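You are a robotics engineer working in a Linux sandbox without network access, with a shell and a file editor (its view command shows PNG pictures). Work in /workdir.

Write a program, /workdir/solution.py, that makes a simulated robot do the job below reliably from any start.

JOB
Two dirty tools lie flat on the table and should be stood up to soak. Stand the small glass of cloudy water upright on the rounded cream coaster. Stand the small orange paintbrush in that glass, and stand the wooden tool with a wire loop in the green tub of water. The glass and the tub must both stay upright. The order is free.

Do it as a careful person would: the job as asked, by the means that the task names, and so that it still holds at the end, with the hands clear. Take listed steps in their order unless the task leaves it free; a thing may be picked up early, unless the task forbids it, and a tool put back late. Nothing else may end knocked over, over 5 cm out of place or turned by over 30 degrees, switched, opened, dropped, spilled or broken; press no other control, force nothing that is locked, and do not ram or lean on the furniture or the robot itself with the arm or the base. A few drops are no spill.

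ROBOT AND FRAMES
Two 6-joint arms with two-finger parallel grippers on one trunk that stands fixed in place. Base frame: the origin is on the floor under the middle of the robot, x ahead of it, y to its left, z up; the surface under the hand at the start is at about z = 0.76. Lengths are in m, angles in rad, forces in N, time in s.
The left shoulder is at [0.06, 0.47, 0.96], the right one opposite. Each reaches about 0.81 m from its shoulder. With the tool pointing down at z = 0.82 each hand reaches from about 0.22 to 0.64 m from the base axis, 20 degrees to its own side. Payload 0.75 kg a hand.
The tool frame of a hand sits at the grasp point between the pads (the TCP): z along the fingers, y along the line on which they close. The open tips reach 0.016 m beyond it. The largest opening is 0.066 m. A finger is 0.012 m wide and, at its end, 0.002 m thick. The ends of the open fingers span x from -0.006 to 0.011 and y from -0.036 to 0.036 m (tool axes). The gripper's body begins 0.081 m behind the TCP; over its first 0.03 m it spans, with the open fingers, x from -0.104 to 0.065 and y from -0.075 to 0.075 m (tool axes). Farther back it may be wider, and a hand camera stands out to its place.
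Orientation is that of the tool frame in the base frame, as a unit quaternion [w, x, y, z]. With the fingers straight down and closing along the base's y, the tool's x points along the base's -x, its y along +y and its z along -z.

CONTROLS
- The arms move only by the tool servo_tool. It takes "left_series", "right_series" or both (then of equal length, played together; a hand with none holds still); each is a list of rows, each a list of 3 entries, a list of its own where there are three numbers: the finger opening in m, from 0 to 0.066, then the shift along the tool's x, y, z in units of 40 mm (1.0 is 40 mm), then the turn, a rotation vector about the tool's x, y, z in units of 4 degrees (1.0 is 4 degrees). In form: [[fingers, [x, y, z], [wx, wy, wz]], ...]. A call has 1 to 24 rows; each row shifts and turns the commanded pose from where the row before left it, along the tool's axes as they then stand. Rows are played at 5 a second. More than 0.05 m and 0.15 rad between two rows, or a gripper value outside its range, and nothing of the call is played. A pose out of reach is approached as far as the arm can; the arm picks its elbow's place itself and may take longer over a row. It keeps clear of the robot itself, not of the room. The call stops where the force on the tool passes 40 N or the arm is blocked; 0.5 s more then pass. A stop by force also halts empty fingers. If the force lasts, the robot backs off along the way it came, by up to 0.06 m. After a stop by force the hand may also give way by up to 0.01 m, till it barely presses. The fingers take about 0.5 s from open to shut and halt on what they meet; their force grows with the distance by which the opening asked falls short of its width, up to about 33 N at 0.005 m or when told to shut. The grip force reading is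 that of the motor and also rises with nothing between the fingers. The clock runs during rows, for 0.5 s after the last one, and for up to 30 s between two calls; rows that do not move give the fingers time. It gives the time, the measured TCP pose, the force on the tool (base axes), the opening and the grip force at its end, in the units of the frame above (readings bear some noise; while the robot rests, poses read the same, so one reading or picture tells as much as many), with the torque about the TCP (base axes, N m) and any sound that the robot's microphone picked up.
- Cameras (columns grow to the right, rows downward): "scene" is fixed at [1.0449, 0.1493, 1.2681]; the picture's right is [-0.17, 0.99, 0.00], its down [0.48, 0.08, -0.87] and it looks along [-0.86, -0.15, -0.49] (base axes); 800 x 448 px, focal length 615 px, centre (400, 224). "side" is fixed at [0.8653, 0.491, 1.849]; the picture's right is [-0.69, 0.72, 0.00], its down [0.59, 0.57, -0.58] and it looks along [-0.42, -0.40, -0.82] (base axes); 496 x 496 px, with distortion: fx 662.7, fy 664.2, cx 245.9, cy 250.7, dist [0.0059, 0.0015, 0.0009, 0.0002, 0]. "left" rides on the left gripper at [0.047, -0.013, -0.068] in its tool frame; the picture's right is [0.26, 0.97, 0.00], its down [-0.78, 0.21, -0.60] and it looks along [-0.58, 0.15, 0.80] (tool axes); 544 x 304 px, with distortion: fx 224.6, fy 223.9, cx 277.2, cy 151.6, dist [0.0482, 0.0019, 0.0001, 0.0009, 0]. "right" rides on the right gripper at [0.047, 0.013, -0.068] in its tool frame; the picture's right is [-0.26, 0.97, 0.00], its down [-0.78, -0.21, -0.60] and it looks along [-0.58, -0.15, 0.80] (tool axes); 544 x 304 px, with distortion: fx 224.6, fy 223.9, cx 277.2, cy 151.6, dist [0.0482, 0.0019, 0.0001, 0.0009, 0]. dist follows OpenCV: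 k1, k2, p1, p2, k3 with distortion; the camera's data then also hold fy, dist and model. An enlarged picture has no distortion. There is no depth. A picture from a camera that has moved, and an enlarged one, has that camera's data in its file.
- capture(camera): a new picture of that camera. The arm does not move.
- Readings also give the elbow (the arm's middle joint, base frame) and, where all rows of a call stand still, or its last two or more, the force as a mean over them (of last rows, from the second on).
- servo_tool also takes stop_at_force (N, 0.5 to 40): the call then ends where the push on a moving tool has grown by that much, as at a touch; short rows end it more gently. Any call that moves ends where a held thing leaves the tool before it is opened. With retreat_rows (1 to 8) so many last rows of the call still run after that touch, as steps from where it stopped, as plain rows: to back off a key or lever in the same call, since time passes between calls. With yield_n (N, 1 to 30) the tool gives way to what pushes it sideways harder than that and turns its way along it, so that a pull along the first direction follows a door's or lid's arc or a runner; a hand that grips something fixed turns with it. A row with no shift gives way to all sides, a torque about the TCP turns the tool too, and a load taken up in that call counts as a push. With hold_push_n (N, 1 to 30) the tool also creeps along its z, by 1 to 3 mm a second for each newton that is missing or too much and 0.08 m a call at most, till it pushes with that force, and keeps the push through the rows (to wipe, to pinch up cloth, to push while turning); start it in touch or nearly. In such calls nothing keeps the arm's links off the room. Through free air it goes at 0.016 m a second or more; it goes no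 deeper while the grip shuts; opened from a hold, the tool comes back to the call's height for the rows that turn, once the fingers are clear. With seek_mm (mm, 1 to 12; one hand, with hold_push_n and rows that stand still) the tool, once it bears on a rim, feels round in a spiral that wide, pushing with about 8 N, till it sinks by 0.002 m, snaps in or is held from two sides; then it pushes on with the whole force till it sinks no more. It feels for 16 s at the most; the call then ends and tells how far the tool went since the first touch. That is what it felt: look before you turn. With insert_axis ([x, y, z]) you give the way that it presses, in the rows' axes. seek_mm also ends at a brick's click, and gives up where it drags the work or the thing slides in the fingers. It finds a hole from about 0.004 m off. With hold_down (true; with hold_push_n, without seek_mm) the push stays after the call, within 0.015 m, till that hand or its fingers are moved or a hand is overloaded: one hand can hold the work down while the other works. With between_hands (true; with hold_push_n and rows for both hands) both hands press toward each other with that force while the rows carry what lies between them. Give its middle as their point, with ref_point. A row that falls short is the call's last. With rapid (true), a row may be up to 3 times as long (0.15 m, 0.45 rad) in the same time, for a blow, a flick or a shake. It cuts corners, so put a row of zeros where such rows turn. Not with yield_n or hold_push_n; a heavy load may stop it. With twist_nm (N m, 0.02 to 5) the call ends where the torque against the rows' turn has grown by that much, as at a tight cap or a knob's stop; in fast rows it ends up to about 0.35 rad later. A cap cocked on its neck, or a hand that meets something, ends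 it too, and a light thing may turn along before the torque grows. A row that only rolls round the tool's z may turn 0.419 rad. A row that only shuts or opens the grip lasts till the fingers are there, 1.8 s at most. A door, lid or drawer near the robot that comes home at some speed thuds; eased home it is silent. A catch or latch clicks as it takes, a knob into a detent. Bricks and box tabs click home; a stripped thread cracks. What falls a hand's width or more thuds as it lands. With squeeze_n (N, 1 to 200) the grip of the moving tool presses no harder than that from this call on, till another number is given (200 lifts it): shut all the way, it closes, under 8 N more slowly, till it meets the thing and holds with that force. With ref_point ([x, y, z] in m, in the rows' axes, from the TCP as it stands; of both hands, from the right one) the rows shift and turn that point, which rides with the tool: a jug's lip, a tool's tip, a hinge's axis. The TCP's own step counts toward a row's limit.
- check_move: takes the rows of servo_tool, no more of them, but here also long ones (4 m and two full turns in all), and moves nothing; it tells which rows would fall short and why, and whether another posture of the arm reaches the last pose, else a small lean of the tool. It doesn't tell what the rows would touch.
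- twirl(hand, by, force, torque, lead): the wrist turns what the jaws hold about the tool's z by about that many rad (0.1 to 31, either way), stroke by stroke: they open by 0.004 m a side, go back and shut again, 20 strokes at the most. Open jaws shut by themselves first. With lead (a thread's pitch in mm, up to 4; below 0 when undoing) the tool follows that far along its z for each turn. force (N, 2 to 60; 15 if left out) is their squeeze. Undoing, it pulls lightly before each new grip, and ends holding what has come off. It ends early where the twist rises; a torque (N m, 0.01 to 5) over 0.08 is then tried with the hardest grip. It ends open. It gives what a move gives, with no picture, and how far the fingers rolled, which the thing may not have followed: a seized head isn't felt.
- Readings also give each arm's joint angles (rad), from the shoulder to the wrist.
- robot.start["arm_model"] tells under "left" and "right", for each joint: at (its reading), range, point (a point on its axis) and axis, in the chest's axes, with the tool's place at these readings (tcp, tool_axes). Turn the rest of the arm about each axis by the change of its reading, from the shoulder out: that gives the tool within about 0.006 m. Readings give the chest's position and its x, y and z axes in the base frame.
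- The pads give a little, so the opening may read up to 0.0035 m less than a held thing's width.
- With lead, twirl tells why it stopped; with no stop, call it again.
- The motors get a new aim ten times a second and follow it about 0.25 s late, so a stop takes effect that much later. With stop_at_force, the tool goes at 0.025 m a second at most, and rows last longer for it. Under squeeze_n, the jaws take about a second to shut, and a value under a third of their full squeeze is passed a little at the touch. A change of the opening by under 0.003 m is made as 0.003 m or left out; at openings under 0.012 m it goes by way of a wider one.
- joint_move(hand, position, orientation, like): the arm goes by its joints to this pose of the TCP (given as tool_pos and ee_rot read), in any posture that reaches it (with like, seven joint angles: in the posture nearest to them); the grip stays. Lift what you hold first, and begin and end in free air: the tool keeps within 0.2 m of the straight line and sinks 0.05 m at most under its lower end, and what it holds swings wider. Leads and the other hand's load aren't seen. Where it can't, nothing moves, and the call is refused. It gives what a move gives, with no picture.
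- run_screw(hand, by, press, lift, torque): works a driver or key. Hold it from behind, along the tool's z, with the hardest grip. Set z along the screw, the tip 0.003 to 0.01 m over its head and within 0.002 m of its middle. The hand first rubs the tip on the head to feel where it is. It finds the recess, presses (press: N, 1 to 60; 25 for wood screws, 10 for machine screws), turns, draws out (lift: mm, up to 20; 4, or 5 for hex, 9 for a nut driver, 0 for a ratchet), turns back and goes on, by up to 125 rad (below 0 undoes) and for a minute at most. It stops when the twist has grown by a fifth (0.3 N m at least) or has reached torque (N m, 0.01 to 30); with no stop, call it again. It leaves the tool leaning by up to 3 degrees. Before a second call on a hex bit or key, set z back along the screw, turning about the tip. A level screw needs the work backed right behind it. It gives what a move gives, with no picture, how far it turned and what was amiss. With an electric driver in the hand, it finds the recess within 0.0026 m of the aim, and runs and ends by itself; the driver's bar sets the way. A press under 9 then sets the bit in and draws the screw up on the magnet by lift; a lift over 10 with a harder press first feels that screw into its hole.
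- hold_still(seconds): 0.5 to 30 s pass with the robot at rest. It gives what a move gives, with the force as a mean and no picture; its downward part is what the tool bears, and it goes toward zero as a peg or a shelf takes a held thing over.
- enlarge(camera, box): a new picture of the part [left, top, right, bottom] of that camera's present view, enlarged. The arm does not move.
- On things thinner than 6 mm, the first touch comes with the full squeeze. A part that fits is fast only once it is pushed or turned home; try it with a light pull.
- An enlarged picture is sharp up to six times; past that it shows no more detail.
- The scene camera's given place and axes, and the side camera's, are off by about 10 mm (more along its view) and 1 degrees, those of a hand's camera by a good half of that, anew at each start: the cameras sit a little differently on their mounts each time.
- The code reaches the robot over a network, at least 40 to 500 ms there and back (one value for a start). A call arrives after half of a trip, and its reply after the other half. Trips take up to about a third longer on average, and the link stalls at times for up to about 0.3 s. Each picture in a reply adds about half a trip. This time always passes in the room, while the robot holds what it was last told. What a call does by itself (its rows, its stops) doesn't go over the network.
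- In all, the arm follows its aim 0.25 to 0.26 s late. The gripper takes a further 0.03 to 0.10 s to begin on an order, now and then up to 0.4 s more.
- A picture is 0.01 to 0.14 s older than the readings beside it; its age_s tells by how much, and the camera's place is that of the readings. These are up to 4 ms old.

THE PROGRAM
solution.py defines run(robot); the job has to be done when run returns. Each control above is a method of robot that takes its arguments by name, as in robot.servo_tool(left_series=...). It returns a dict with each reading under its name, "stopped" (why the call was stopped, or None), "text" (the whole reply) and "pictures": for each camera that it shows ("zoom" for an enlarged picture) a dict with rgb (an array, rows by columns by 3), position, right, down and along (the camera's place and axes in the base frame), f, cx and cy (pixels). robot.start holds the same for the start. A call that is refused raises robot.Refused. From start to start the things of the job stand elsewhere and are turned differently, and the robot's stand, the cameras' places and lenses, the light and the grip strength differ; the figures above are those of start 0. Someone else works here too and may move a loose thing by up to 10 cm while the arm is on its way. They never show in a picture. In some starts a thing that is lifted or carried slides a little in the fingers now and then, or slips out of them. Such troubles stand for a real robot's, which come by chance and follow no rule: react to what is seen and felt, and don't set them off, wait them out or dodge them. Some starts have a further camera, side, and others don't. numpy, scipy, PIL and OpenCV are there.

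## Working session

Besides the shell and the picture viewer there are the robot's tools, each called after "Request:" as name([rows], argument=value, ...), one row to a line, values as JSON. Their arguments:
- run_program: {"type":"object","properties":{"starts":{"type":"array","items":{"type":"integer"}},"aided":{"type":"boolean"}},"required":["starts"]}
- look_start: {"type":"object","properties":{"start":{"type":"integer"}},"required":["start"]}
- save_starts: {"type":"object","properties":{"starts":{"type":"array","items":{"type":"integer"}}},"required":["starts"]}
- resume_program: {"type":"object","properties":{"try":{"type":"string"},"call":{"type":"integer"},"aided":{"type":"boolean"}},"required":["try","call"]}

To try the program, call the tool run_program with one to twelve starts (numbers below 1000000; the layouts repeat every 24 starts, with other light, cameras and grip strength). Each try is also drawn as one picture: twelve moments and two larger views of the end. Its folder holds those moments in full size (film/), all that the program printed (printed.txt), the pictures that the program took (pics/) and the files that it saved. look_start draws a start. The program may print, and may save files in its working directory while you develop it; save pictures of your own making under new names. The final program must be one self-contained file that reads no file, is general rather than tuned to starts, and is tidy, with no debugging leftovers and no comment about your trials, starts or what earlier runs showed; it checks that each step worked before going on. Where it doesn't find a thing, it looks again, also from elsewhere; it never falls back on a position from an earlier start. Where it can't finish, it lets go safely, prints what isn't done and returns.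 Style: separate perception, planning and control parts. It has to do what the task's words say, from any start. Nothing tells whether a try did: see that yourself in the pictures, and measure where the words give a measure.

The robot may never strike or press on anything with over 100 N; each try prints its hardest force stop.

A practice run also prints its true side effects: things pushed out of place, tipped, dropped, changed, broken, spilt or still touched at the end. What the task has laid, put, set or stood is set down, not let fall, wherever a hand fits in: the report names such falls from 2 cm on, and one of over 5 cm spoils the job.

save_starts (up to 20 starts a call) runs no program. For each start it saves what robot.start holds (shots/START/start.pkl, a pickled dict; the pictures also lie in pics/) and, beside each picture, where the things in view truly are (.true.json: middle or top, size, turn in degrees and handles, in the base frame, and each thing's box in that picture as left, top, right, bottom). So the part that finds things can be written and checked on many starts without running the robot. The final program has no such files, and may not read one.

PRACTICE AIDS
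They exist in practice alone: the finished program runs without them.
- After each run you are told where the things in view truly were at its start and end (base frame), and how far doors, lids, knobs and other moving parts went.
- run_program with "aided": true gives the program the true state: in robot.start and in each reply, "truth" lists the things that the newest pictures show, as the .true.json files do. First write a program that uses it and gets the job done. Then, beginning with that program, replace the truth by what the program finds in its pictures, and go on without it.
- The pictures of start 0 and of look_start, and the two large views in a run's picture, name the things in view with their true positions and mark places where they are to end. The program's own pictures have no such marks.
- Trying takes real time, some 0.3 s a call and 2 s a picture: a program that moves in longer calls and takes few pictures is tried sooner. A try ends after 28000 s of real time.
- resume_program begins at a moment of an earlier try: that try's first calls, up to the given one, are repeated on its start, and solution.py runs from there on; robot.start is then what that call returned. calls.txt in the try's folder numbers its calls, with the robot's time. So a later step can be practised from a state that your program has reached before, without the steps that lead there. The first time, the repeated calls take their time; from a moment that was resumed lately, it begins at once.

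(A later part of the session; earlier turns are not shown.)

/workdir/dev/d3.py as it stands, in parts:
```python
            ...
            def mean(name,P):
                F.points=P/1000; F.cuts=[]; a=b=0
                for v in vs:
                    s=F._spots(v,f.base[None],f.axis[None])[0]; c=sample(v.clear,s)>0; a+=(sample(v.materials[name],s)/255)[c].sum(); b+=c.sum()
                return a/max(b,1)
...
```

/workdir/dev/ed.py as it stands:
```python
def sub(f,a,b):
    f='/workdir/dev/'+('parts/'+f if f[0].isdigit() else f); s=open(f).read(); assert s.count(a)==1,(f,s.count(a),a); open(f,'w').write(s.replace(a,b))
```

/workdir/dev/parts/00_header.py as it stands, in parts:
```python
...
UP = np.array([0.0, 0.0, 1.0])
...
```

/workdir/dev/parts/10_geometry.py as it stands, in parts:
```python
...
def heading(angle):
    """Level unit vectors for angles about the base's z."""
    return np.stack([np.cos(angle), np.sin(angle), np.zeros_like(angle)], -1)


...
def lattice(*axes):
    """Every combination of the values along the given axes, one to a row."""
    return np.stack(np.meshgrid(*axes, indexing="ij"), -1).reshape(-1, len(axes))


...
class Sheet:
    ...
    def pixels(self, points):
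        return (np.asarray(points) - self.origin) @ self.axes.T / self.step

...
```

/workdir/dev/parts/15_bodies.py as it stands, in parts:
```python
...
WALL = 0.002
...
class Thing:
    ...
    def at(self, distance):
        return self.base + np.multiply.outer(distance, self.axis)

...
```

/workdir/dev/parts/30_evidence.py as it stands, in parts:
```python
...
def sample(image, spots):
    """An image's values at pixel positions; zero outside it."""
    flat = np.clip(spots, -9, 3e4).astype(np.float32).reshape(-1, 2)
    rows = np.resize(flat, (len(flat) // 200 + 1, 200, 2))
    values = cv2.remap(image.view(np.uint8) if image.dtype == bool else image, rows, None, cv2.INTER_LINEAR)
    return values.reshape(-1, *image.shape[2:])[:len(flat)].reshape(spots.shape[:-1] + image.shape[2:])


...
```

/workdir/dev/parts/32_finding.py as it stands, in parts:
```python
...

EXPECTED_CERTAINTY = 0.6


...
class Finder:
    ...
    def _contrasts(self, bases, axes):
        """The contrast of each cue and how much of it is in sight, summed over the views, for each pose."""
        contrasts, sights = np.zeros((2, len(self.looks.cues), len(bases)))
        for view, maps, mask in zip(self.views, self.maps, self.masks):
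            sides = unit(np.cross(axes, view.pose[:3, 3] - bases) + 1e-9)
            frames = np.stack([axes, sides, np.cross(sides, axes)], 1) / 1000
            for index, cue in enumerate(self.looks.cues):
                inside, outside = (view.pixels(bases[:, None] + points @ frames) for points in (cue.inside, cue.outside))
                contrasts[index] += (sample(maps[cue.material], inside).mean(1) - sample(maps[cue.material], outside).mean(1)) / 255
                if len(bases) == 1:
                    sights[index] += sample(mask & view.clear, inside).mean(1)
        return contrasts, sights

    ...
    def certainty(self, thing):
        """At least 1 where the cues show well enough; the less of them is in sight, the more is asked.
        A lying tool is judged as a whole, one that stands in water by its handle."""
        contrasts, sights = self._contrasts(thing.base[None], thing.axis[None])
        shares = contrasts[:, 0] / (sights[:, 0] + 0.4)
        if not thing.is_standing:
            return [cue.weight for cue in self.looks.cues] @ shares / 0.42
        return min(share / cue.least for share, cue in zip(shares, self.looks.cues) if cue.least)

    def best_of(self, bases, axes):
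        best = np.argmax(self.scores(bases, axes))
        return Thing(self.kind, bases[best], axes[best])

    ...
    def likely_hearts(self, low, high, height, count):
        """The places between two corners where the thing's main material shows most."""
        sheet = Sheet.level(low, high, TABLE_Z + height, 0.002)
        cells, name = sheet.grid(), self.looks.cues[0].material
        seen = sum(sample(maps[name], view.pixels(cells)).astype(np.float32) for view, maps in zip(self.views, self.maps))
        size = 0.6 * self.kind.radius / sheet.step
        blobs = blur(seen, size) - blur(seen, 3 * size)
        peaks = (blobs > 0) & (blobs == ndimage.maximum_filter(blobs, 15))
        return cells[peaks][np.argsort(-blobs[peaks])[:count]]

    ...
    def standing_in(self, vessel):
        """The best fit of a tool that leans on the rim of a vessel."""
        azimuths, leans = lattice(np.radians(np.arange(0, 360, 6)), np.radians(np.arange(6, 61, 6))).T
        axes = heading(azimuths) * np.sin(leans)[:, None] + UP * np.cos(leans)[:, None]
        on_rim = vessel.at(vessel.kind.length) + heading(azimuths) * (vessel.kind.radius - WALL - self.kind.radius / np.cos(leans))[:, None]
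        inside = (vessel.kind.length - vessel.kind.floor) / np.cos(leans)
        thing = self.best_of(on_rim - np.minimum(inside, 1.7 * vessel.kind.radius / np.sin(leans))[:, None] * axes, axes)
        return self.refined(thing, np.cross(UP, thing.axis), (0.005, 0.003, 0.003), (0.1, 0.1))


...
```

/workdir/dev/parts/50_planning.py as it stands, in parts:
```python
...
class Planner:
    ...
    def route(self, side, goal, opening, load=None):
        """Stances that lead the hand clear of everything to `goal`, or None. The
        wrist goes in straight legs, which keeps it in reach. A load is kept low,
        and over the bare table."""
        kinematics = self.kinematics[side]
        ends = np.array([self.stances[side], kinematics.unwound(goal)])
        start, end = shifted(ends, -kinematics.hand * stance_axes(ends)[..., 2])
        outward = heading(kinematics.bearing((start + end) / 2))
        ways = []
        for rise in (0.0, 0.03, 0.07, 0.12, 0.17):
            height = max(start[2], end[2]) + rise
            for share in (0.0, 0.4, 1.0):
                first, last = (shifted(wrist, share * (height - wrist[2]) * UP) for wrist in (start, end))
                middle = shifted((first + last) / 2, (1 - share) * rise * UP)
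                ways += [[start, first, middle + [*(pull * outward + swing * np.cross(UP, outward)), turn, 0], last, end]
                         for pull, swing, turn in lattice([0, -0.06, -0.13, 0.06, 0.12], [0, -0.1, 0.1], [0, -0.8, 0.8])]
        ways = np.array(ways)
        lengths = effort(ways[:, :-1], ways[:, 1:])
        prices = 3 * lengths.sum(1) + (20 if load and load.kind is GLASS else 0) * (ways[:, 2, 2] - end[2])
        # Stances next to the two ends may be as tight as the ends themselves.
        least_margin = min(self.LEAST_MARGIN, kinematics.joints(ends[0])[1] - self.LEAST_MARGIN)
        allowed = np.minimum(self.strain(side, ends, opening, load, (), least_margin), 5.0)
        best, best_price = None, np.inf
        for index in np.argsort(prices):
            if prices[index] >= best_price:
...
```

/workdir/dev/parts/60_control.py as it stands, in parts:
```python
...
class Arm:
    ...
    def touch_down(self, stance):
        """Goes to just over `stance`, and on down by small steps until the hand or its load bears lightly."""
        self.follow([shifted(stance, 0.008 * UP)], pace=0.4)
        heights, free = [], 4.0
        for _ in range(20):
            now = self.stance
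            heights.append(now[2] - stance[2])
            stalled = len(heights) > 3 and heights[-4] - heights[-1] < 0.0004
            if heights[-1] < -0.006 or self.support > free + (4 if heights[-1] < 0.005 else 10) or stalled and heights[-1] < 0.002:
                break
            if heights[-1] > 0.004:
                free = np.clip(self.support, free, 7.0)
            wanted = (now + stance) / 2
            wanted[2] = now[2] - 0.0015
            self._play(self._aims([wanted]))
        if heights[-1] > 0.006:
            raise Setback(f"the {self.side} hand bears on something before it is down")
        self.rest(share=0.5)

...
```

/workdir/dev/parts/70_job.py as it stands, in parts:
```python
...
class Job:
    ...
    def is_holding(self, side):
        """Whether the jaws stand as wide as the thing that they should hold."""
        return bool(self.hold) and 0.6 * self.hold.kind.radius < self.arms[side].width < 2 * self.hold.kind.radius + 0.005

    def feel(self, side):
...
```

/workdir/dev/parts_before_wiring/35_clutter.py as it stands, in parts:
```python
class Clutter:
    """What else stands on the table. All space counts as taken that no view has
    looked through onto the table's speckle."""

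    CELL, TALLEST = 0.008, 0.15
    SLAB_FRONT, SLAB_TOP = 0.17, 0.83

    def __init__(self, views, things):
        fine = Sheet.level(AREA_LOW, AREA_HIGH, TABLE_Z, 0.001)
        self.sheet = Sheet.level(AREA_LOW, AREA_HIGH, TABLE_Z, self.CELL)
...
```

```bash
cd /workdir/dev; cat parts/20_pictures.py parts/30_evidence.py
```

```text
# =============================================================================
# Perception: pictures, and calibration on the speckle of the table top
# =============================================================================

MIN_DETAIL = 250    # pixels per metre at which the speckle still shows
MIN_MATCHES = 10


def blur(image, sigma):
    return cv2.GaussianBlur(image, (0, 0), sigma)


def local_mean(image, weight, sigma):
    """A Gaussian mean of `image` that counts each pixel by `weight`."""
    if image.ndim == 3:
        return blur(image * weight[..., None], sigma) / (blur(weight, sigma)[..., None] + 1e-6)
    return blur(image * weight, sigma) / (blur(weight, sigma) + 1e-6)


def told_pose(data):
    """The pose of a camera as its picture's data give it."""
    axes = np.array([data["right"], data["down"], data["along"]]).T
    return rigid(Rotation.from_matrix(axes).as_matrix(), data["position"])


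def zoom_boxes(lens, points, detail):
    """Overlapping parts of a camera's view that, enlarged, show the points (given in
    its frame) with about `detail` pixels per metre; and how far off those points are."""
    size = np.array(lens["rgb"].shape[1::-1], float)
    points = points[points[:, 2] > 0.02]
    spots = lens["f"] * points[:, :2] / points[:, 2:] + [lens["cx"], lens["cy"]]
    shown = ((spots > 0) & (spots < size)).all(1)
    if shown.sum() < 3:
        return [], None
    depth = np.median(points[shown, 2])
    low, high = np.maximum(spots[shown].min(0) - 4, 0), np.minimum(spots[shown].max(0) + 4, size)
    tile = size / np.clip(detail * depth / lens["f"], 1, 6)
    counts = np.maximum(np.ceil((high - low) / tile - 0.25), 1).astype(int)
    tile = (high - low) / (counts - 0.15 * (counts - 1))
    corners = low + 0.85 * tile * lattice(range(counts[0]), range(counts[1]))
    return [[*corner.tolist(), *np.minimum(corner + tile, size).tolist()] for corner in corners
            if ((spots[shown] > corner) & (spots[shown] < corner + tile)).all(1).any()], depth


def lens_matrix(f, cx, cy):
    return np.array([[f, 0, cx - 0.5], [0, f, cy - 0.5], [0, 0, 1.0]])


def stitch(tiles):
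    """Joins enlarged pictures taken from one place, evening out their exposure.
    Gives the picture, the mask of its filled pixels and its lens."""
    f = max(tile["f"] for tile in tiles)
    corners = np.array([(np.array([(0, 0), tile["rgb"].shape[1::-1]]) - [tile["cx"], tile["cy"]]) * f / tile["f"]
                        for tile in tiles])
    low, high = corners.min((0, 1)), corners.max((0, 1))
    lens, size = lens_matrix(f, *-low), tuple(np.ceil(high - low).astype(int))
    image, filled = np.zeros(size[::-1] + (3,), np.float32), np.zeros(size[::-1], bool)
    for tile in tiles:
        warp = (lens @ np.linalg.inv(lens_matrix(tile["f"], tile["cx"], tile["cy"])))[:2]
        colours = np.ascontiguousarray(tile["rgb"][..., :3])
        inside = cv2.warpAffine((colours.max(2) > 0).astype(np.float32), warp, size) > 0.99
        colours = cv2.warpAffine(colours, warp, size).astype(np.float32)
        shared = inside & filled
        if shared.sum() > 100:
            colours *= (image[shared].mean() + 1) / (colours[shared].mean() + 1)
        image[inside & ~filled] = colours[inside & ~filled]
        filled |= inside
    return image, filled, lens


class View:
    """What one camera saw from one place."""

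    def __init__(self, camera, tiles, depth, joints, openings):
        self.camera = camera
        self.told = told_pose(tiles[-1])    # the camera's pose by the readings: x right, y down, z along
        self.pose = self.told               # its true pose, as far as known
        self.joints, self.openings = joints, openings
        self.image, self.filled, self.lens = stitch(tiles)
        self.clear = self.filled            # the pixels that the robot itself doesn't cover
        self.detail = self.lens[0, 0] / depth    # pixels per metre at what it was aimed at
        self.materials = None

    def local(self, points):
        return carry(np.linalg.inv(self.pose), points)

    def pixels(self, points):
        spots = self.local(points) @ self.lens.T
        return spots[..., :2] / np.maximum(spots[..., 2:], 1e-6)

    def mask_of(self, shapes):
        """The pixels covered by convex shapes, each given by its points."""
        mask = np.zeros(self.filled.shape, np.uint8)
        for points in shapes:
            points = points[self.local(points)[:, 2] > 0.01]
            if len(points) > 2:
                cv2.fillConvexPoly(mask, cv2.convexHull(np.round(self.pixels(points)).astype(np.int32)), 1)
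        return mask > 0

    def flatten(self, sheet):
        """The view as if painted on the sheet: its colours, and its pixels per
        metre there (zero where it shows nothing of the sheet)."""
        to_camera = np.c_[self.pose[:3, :3].T @ sheet.axes.T * sheet.step, self.local(sheet.origin)]
        warp = self.lens @ to_camera
        flags = cv2.INTER_LINEAR | cv2.WARP_INVERSE_MAP
        cols, rows = (np.arange(n, dtype=np.float32) for n in sheet.size)
        depth = to_camera[2, 0] * cols + to_camera[2, 1] * rows[:, None] + to_camera[2, 2]
        inside = cv2.warpPerspective(self.clear * np.uint8(255), warp, sheet.size, flags=flags) == 255
        inside &= depth > 0.02
        detail = np.sqrt(abs(np.linalg.det(warp)) / np.maximum(depth, 0.02) ** 3) / sheet.step
        excess = np.median(detail[inside]) * sheet.step if inside.any() else 0
        colours = blur(self.image, 0.4 * excess) if excess > 1.3 else self.image
        return cv2.warpPerspective(colours, warp, sheet.size, flags=flags), (detail * inside).astype(np.float32)

    def speckle(self, sheet):
        """The fine pattern of light and dark on the sheet, free of lighting and
        exposure, and where it is seen."""
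        colours, detail = self.flatten(sheet)
        seen = (detail > MIN_DETAIL).astype(np.float32)
        grey = local_mean(colours.mean(2), seen, max(0.0007 / sheet.step, 0.5))
        level = local_mean(grey, seen, 0.004 / sheet.step)
        return seen * np.clip((grey - level) / (level + 40), -0.35, 0.35), seen


def match_speckle(pattern, seen, reference, known, sheet, reach, most=40):
    """Where patches of `pattern` lie in `reference`, no farther off than `reach`.
    Gives the two sets of places, without those that break the common warp."""
    half, reach = int(round(0.012 / sheet.step)), int(np.ceil(reach / sheet.step))
    box = (2 * half + 1,) * 2
    usable = cv2.erode((seen > 0).astype(np.uint8), np.ones(box), borderValue=0) > 0
    usable &= (cv2.blur(np.abs(pattern), box) > 0.02) & (known > 0)
    stride = max(half * 2 // 3, int(np.sqrt(usable.sum() / most)))
    here, there = [], []
    for row, col in np.argwhere(usable[::stride, ::stride]) * stride:
        top, left = max(row - half - reach, 0), max(col - half - reach, 0)
        window = reference[top:row + half + reach + 1, left:col + half + reach + 1]
        patch = pattern[row - half:row + half + 1, col - half:col + half + 1]
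        fit = cv2.matchTemplate(window, patch, cv2.TM_CCOEFF_NORMED)
        _, peak, _, (c, r) = cv2.minMaxLoc(fit)
        if peak > 0.5 and 0 < r < fit.shape[0] - 1 and 0 < c < fit.shape[1] - 1:
            here.append([col, row])
            there.append([left + half + c + summit(*fit[r, c - 1:c + 2]),
                          top + half + r + summit(*fit[r - 1:r + 2, c])])
    if len(here) < MIN_MATCHES:
        return None
    here, there = np.array(here, float), np.array(there, float)
    _, agree = cv2.findHomography(here, there, cv2.RANSAC, 1.5)
    if agree is None or agree.sum() < MIN_MATCHES:
        return None
    agree = agree.ravel() > 0
    return sheet.points(here[agree]), sheet.points(there[agree])


def summit(before, at, after):
    """How far from the middle one of three samples their parabola peaks."""
    return 0.5 * (after - before) / max(2 * at - before - after, 1e-6)


class Calibration:
    """What the readings miss: the zero of each joint, how each camera sits on its
    mount, and the robot's height over the table."""

    JOINT_SPREAD = [0.006, 0.006, 0.008, 0.04, 0.04, 0.04]
    HAND_CAMERA_SPREAD = [0.005] * 3 + [0.006] * 3
    FIXED_CAMERA_SPREAD = [0.012] * 3 + [0.015] * 3

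    def __init__(self, kinematics, cameras):
        self.kinematics = kinematics
        spreads = {("joints", side): self.JOINT_SPREAD for side in SIDES}
        for camera in cameras:
            spreads["mount", camera] = self.HAND_CAMERA_SPREAD if camera in SIDES else self.FIXED_CAMERA_SPREAD
        self.rows = {key: row for row, key in enumerate(spreads)}
        self.spread = np.r_[np.ravel(list(spreads.values())), 0.005]
        self.values = np.zeros_like(self.spread)

    def _part(self, kind, name):
        return self.values[:-1].reshape(-1, 6)[self.rows[kind, name]]

    def true_joints(self, side, readings):
        return readings + self._part("joints", side)

    def tool_pose(self, side, readings):
        pose = self.kinematics[side].pose(self.true_joints(side, readings))
        pose[2, 3] += self.values[-1]
        return pose

    def readings_for(self, side, stances):
        """What the joints read when the tool truly is at these stances."""
        joints, _ = self.kinematics[side].joints(np.asarray(stances) - [0, 0, self.values[-1], 0, 0])
        return joints - self._part("joints", side)

    def camera_pose(self, camera, told, joints):
        """A camera's true pose, from its told pose and the readings of both arms."""
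        pose = told @ nudged(np.eye(4), self._part("mount", camera))
        if camera in SIDES:
            told_tool = self.kinematics[camera].pose(joints[camera])
            pose = self.tool_pose(camera, joints[camera]) @ np.linalg.inv(told_tool) @ pose
        return pose

    def arm_shapes(self, side, readings, opening):
        """An arm as convex shapes, each given by its points."""
        kinematics, pose = self.kinematics[side], self.tool_pose(side, readings)
        elbow, wrist, _ = kinematics.chain(self.true_joints(side, readings))
        links = [Thing.between(*ends, LINK_RADIUS).surface() for ends in ((kinematics.shoulder, elbow), (elbow, wrist))]
        return links + [carry(pose, part) for part in finger_points(opening, 0.01) + body_points(0.02)]

    def place(self, view):
        """Gives a view its true pose and marks where the arms block it."""
        view.pose = self.camera_pose(view.camera, view.told, view.joints)
        shapes = []
        for side in SIDES:
            arm = self.arm_shapes(side, view.joints[side], view.openings[side])
            shapes += arm[2:6] if side == view.camera else arm
        view.clear = view.filled & ~view.mask_of(padded(points, 0.003) for points in shapes)

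    def fit(self, views):
        """Adjusts everything until the views agree on the table's speckle. Gives the
        camera of each view that then does."""
        for step, reach, doubts in ((0.002, 0.06, (0.1, 0.02, 0.006, 0.003)), (0.001, 0.006, (0.003, 0.001, 0.001))):
            links = self._link(views, Sheet.level(AREA_LOW, AREA_HIGH, TABLE_Z, step), reach)
            if not links:
                return []
            seer, other, ray, other_ray = (np.concatenate(part) for part in zip(*links))

            def ray_errors(values):
                self.values = values
                poses = np.array([self.camera_pose(view.camera, view.told, view.joints) for view in views])
                sight = np.einsum("nij,nj->ni", poses[other, :3, :3], other_ray)
                eye = poses[other, :3, 3]
                spots = eye + sight * (TABLE_Z - eye[:, 2:]) / np.minimum(sight[:, 2:], -1e-6)
                again = np.einsum("nji,nj->ni", poses[seer, :3, :3], spots - poses[seer, :3, 3])
                return unit(again) - ray

            def misfit(values, weights):
                return np.r_[(weights * ray_errors(values)).ravel(), values / self.spread]

            for doubt in doubts:
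                errors = np.linalg.norm(ray_errors(self.values), axis=1, keepdims=True)
                weights = 1 / (0.004 * np.hypot(1, errors / doubt))
                self.values = least_squares(misfit, self.values, x_scale=self.spread, max_nfev=3, args=[weights]).x
            errors = np.linalg.norm(ray_errors(self.values.copy()), axis=1)
            for view in views:
                self.place(view)
        return [views[index].camera for index in np.unique(seer) if np.median(errors[seer == index]) < 0.002]

    @staticmethod
    def _link(views, sheet, reach):
        """Pairs of rays with which two views see the same spot of the table."""
        speckles = [view.speckle(sheet) for view in views]
        links = []
        for i in range(len(views)):
            for j in range(i):
                spots = match_speckle(*speckles[i], *speckles[j], sheet, reach)
                if spots:
                    first, second = np.full(len(spots[0]), i), np.full(len(spots[0]), j)
                    rays = unit(views[i].local(spots[0])), unit(views[j].local(spots[1]))
                    links += [(first, second, *rays), (second, first, *rays[::-1])]
        return links
# =============================================================================
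# Perception: what each pixel looks like
# =============================================================================

def ramp(values, zero, one):
    return np.clip((values - zero) / (one - zero), 0, 1)


def tints_of(views):
    """The table's colour as each camera renders it, as logarithms."""
    middle = lattice(np.arange(0.28, 0.62, 0.005), np.arange(-0.2, 0.1, 0.005), [TABLE_Z])
    samples = {}
    for view in views:
        spots = view.pixels(middle)
        samples.setdefault(view.camera, []).append(sample(blur(view.image, 0.8), spots)[sample(view.clear, spots) > 0])
    logs = {camera: np.log(np.concatenate(colours) + 6) for camera, colours in samples.items()}
    return {camera: np.median(log - log.mean(1, keepdims=True), 0) for camera, log in logs.items() if len(log)}


def sample(image, spots):
    """An image's values at pixel positions; zero outside it."""
    flat = np.clip(spots, -9, 3e4).astype(np.float32).reshape(-1, 2)
    rows = np.resize(flat, (len(flat) // 200 + 1, 200, 2))
    values = cv2.remap(image.view(np.uint8) if image.dtype == bool else image, rows, None, cv2.INTER_LINEAR)
    return values.reshape(-1, *image.shape[2:])[:len(flat)].reshape(spots.shape[:-1] + image.shape[2:])


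def materials_in(view, tint):
    """For each material, how much every pixel looks like it, from 0 to 255. Colours are
    judged against the table's own, so that light and colour cast drop out."""
    millimetre = max(view.detail / 1000, 1.0)
    colours = blur(view.image, 0.5 * millimetre)
    logs = np.log(colours + 6) - tint
    yellow = logs[..., 1] - logs[..., 2]
    red = logs[..., 0] - logs[..., 1] - 0.4 * yellow
    light = logs.mean(2)
    slope = np.hypot(*np.gradient(light)) * millimetre
    lit = ramp(colours.max(2), 45, 70)
    plain = lit * ramp(abs(red), 0.09, 0.05)
    smooth = plain * ramp(blur(slope, 0.8 * millimetre), 0.05, 0.02)
    width = 2 * int(2 * millimetre) + 1
    ridge = cv2.morphologyEx(light, cv2.MORPH_TOPHAT, cv2.getStructuringElement(cv2.MORPH_ELLIPSE, (width, width)))
    pale = plain * ramp(yellow, -0.02, -0.12)
    # Glare cuts the red channel off first.
    warm = red + 0.06 * ramp(colours[..., 0], 215, 255)
    materials = {"green": ramp(red, -0.07, -0.14) * ramp(yellow, -0.15, -0.05),
                 "wood": ramp(warm, 0.03, 0.07) * ramp(red, 0.24, 0.17) * ramp(yellow - red, -0.06, 0.03),
                 "orange": ramp(warm, 0.06, 0.16) * ramp(yellow - 0.5 * red, -0.08, 0.04) * lit,
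                 "brass": ramp(yellow, 0.15, 0.4) * ramp(abs(red + 0.05), 0.12, 0.06),
                 "pale": pale, "gleam": pale * ramp(ridge, 0.0, 0.15),
                 "smooth": smooth, "cream": smooth * ramp(yellow, 0.0, -0.08)}
    return {name: (255 * likeness * view.filled).astype(np.uint8) for name, likeness in materials.items()}
```

```bash
cd /workdir/dev; python3 - <<'E'
from ed import sub
bar='# '+'='*77+'\n'
sub('35_clutter.py','class Clutter:', bar+'# Perception: the scene as a whole\n'+bar+'\nclass Clutter:')
sub('32_finding.py','''EXPECTED_CERTAINTY = 0.6
''','''EXPECTED_CERTAINTY = 0.6    # enough where a thing is expected to be; elsewhere it takes 1
LYING_TOOL_CONTRAST = 0.42
''')
sub('32_finding.py','@ shares / 0.42','@ shares / LYING_TOOL_CONTRAST')
sub('32_finding.py','''                inside, outside = (view.pixels(bases[:, None] + points @ frames) for points in (cue.inside, cue.outside))
                contrasts[index] += (sample(maps[cue.material], inside).mean(1) - sample(maps[cue.material], outside).mean(1)) / 255
''','''                inside = view.pixels(bases[:, None] + cue.inside @ frames)
                outside = view.pixels(bases[:, None] + cue.outside @ frames)
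                likeness = maps[cue.material]
                contrasts[index] += (sample(likeness, inside).mean(1) - sample(likeness, outside).mean(1)) / 255
''')
sub('32_finding.py','''        seen = sum(sample(maps[name], view.pixels(cells)).astype(np.float32) for view, maps in zip(self.views, self.maps))
''','''        seen = sum(sample(maps[name], view.pixels(cells)).astype(np.float32)
                   for view, maps in zip(self.views, self.maps))
''')
sub('32_finding.py','''        on_rim = vessel.at(vessel.kind.length) + heading(azimuths) * (vessel.kind.radius - WALL - self.kind.radius / np.cos(leans))[:, None]
        inside = (vessel.kind.length - vessel.kind.floor) / np.cos(leans)
        thing = self.best_of(on_rim - np.minimum(inside, 1.7 * vessel.kind.radius / np.sin(leans))[:, None] * axes, axes)
''','''        depth, radius = vessel.kind.length - vessel.kind.floor, vessel.kind.radius
        outward = radius - WALL - self.kind.radius / np.cos(leans)
        on_rim = vessel.at(vessel.kind.length) + heading(azimuths) * outward[:, None]
        inside = np.minimum(depth / np.cos(leans), 1.7 * radius / np.sin(leans))
        thing = self.best_of(on_rim - inside[:, None] * axes, axes)
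''')
sub('50_planning.py','''                ways += [[start, first, middle + [*(pull * outward + swing * np.cross(UP, outward)), turn, 0], last, end]
                         for pull, swing, turn in lattice([0, -0.06, -0.13, 0.06, 0.12], [0, -0.1, 0.1], [0, -0.8, 0.8])]
''','''                ways += [[start, first, middle + detour, last, end] for detour in detours]
''')
sub('50_planning.py','''        ways = []
''','''        detours = [[*(pull * outward + swing * np.cross(UP, outward)), turn, 0]
                   for pull, swing, turn in lattice([0, -0.06, -0.13, 0.06, 0.12], [0, -0.1, 0.1], [0, -0.8, 0.8])]
        ways = []
''')
sub('60_control.py','''            if heights[-1] < -0.006 or self.support > free + (4 if heights[-1] < 0.005 else 10) or stalled and heights[-1] < 0.002:
''','''            bearing = self.support > free + (4 if heights[-1] < 0.005 else 10)
            if bearing or heights[-1] < (0.002 if stalled else -0.006):
''')
sub('70_job.py','''        return bool(self.hold) and 0.6 * self.hold.kind.radius < self.arms[side].width < 2 * self.hold.kind.radius + 0.005
''','''        radius = self.hold.kind.radius if self.hold else np.inf
        return 0.6 * radius < self.arms[side].width < 2 * radius + 0.005
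''')
E
awk 'length>120{print FILENAME":"FNR": "length}' parts/*.py; cat build.sh; ./build.sh recorder.py; export OMP_NUM_THREADS=1; python3 p2.py 3 4; cat recorder.py | head -50
```

```text
#!/bin/bash
# build.sh [extra files]: parts + extras -> solution.py
cd /workdir/dev; python3 - "$@" <<'P'
import sys,glob
open('/workdir/solution.py','w').write('\n\n\n'.join(open(f).read().strip('\n') for f in sorted(glob.glob('parts/*.py'))+sys.argv[1:])+'\n')
P
python3 -m py_compile /workdir/solution.py; rm -rf /workdir/__pycache__
python3 check.py
unused: ['_time']
3 wire l 1.1 room 17 end 17 top 224 m0.27 0.2s | pain r 1.1 room 19 end 31 top 164 m0.43 0.1s
4 wire r~ 2.3 room 99 end 99 top 56 m0.42 0.0s | wire l 0.7 room 17 end 17 top 210 m0.40 0.1s | pain r 1.0 room 21 end 31 top 164 m0.52 0.1s
import pickle as _pickle, time as _time, traceback as _tb
NAMES={'small glass':GLASS,'round clay coaster':COASTER,'small paintbrush':BRUSH,'wire loop tool':LOOP_TOOL,'clay reclaim tub':TUB}
class REC:
    truth={}; looks=[]; events=[]; n=0; t=0; job=None; trace=[]; fits=[]; on=False
NOTES=[]
def note(*a): NOTES.append('[%d %.0fs] '%(REC.n,REC.t)+' '.join(np.array2string(x,precision=1,suppress_small=True,max_line_width=200) if isinstance(x,np.ndarray) else ('%.2f'%x if isinstance(x,(float,np.floating)) else str(x)) for x in a))
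def dump(name,x): _pickle.dump(x,open(name,'wb'))
class Recorder:
    def __init__(s,robot):
        s.robot=robot; s.start=robot.start; s.Refused=robot.Refused; s.see(robot.start)
    def see(s,r):
        for t in r.get('truth',[]):
            old=REC.truth.get(t['name'])
            held=REC.job and (REC.job.hold and NAMES.get(t['name']) is REC.job.hold.kind)
            if old and 'centre' in t and t['name'] not in('used paper towel','lid') and not held and np.linalg.norm(np.subtract(old['centre'],t['centre']))>0.004: note('MOVED',t['name'],(np.subtract(t['centre'],old['centre']))*1e3,'since',old['n'])
            REC.truth[t['name']]=dict(t,n=REC.n)
            if t['name'] in NAMES: REC.trace.append((REC.n,REC.t,t))
    def __getattr__(s,name):
        def f(**k):
            r=getattr(s.robot,name)(**k); REC.n+=1; REC.t=r.get('time',REC.t); s.see(r)
            if r.get('stopped'): note('STOPPED',r['stopped'])
            if name!='enlarge':
                REC.events.append((REC.n,name,k,{a:b for a,b in r.items() if a not in('pictures','truth')}))
                for a in r:
                    if 'sound' in a or 'heard' in a or 'short' in a: note(a,r[a])
            return r
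        return f
_vinit=View.__init__
def _vi(self,camera,tiles,depth,joints,openings):
    _vinit(self,camera,tiles,depth,joints,openings)
    self.raw=dict(depth=depth,camera=camera,told=self.told,joints=joints,openings=openings,pics=[(cv2.imencode('.jpg',t['rgb'][...,2::-1],[1,97,cv2.IMWRITE_JPEG_SAMPLING_FACTOR,cv2.IMWRITE_JPEG_SAMPLING_FACTOR_444])[1],lens_matrix(t['f'],t['cx'],t['cy'])) for t in tiles])
View.__init__=_vi
def pack(views):
    for v in views: v.raw['pose']=v.pose
    return [v.raw for v in views]
def tup(t): return None if t is None else (t.kind.name,t.base.copy(),t.axis.copy())
def true_thing(kind):
    t=[REC.truth.get(n) for n,k in NAMES.items() if k is kind][0]
    if t is None: return None
    c=np.array(t['centre'])
    if kind in TOOLS:
        el=np.radians(np.arange(0,90,0.25)); ext=np.ptp(t['foot_top_z']); w=t['size'][2]; tilt=np.radians(t['tilt'] if t['tilt']<=90 else 180-t['tilt'])
        roll=np.arccos(np.clip(np.cos(tilt)/np.cos(el),0,1)); model=kind.length*np.sin(el)+(w*np.cos(roll)+t['size'][1]*np.sin(roll))*np.cos(el)
        up=np.sin(el[np.argmin(abs(model-ext)+1e3*(el>tilt+0.01))]); up=0 if up<0.03 else up
        ax=-heading(np.radians(t['yaw']))*np.sqrt(1-up*up)+up*UP
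        if not up and c[2]<TABLE_Z+kind.radius+0.002: c[2]=TABLE_Z+kind.radius
        return Thing(kind,c-ax*kind.length/2,ax)
    return Thing(kind,np.r_[c[:2],t['foot_top_z'][0]],UP)
def record(what,views,**k): REC.looks.append(dict(what=what,n=REC.n,views=pack(views),truth=dict(REC.truth),**k))
def ang(a,b): return np.degrees(np.arccos(np.clip(a.axis@b.axis,-1,1)))
```

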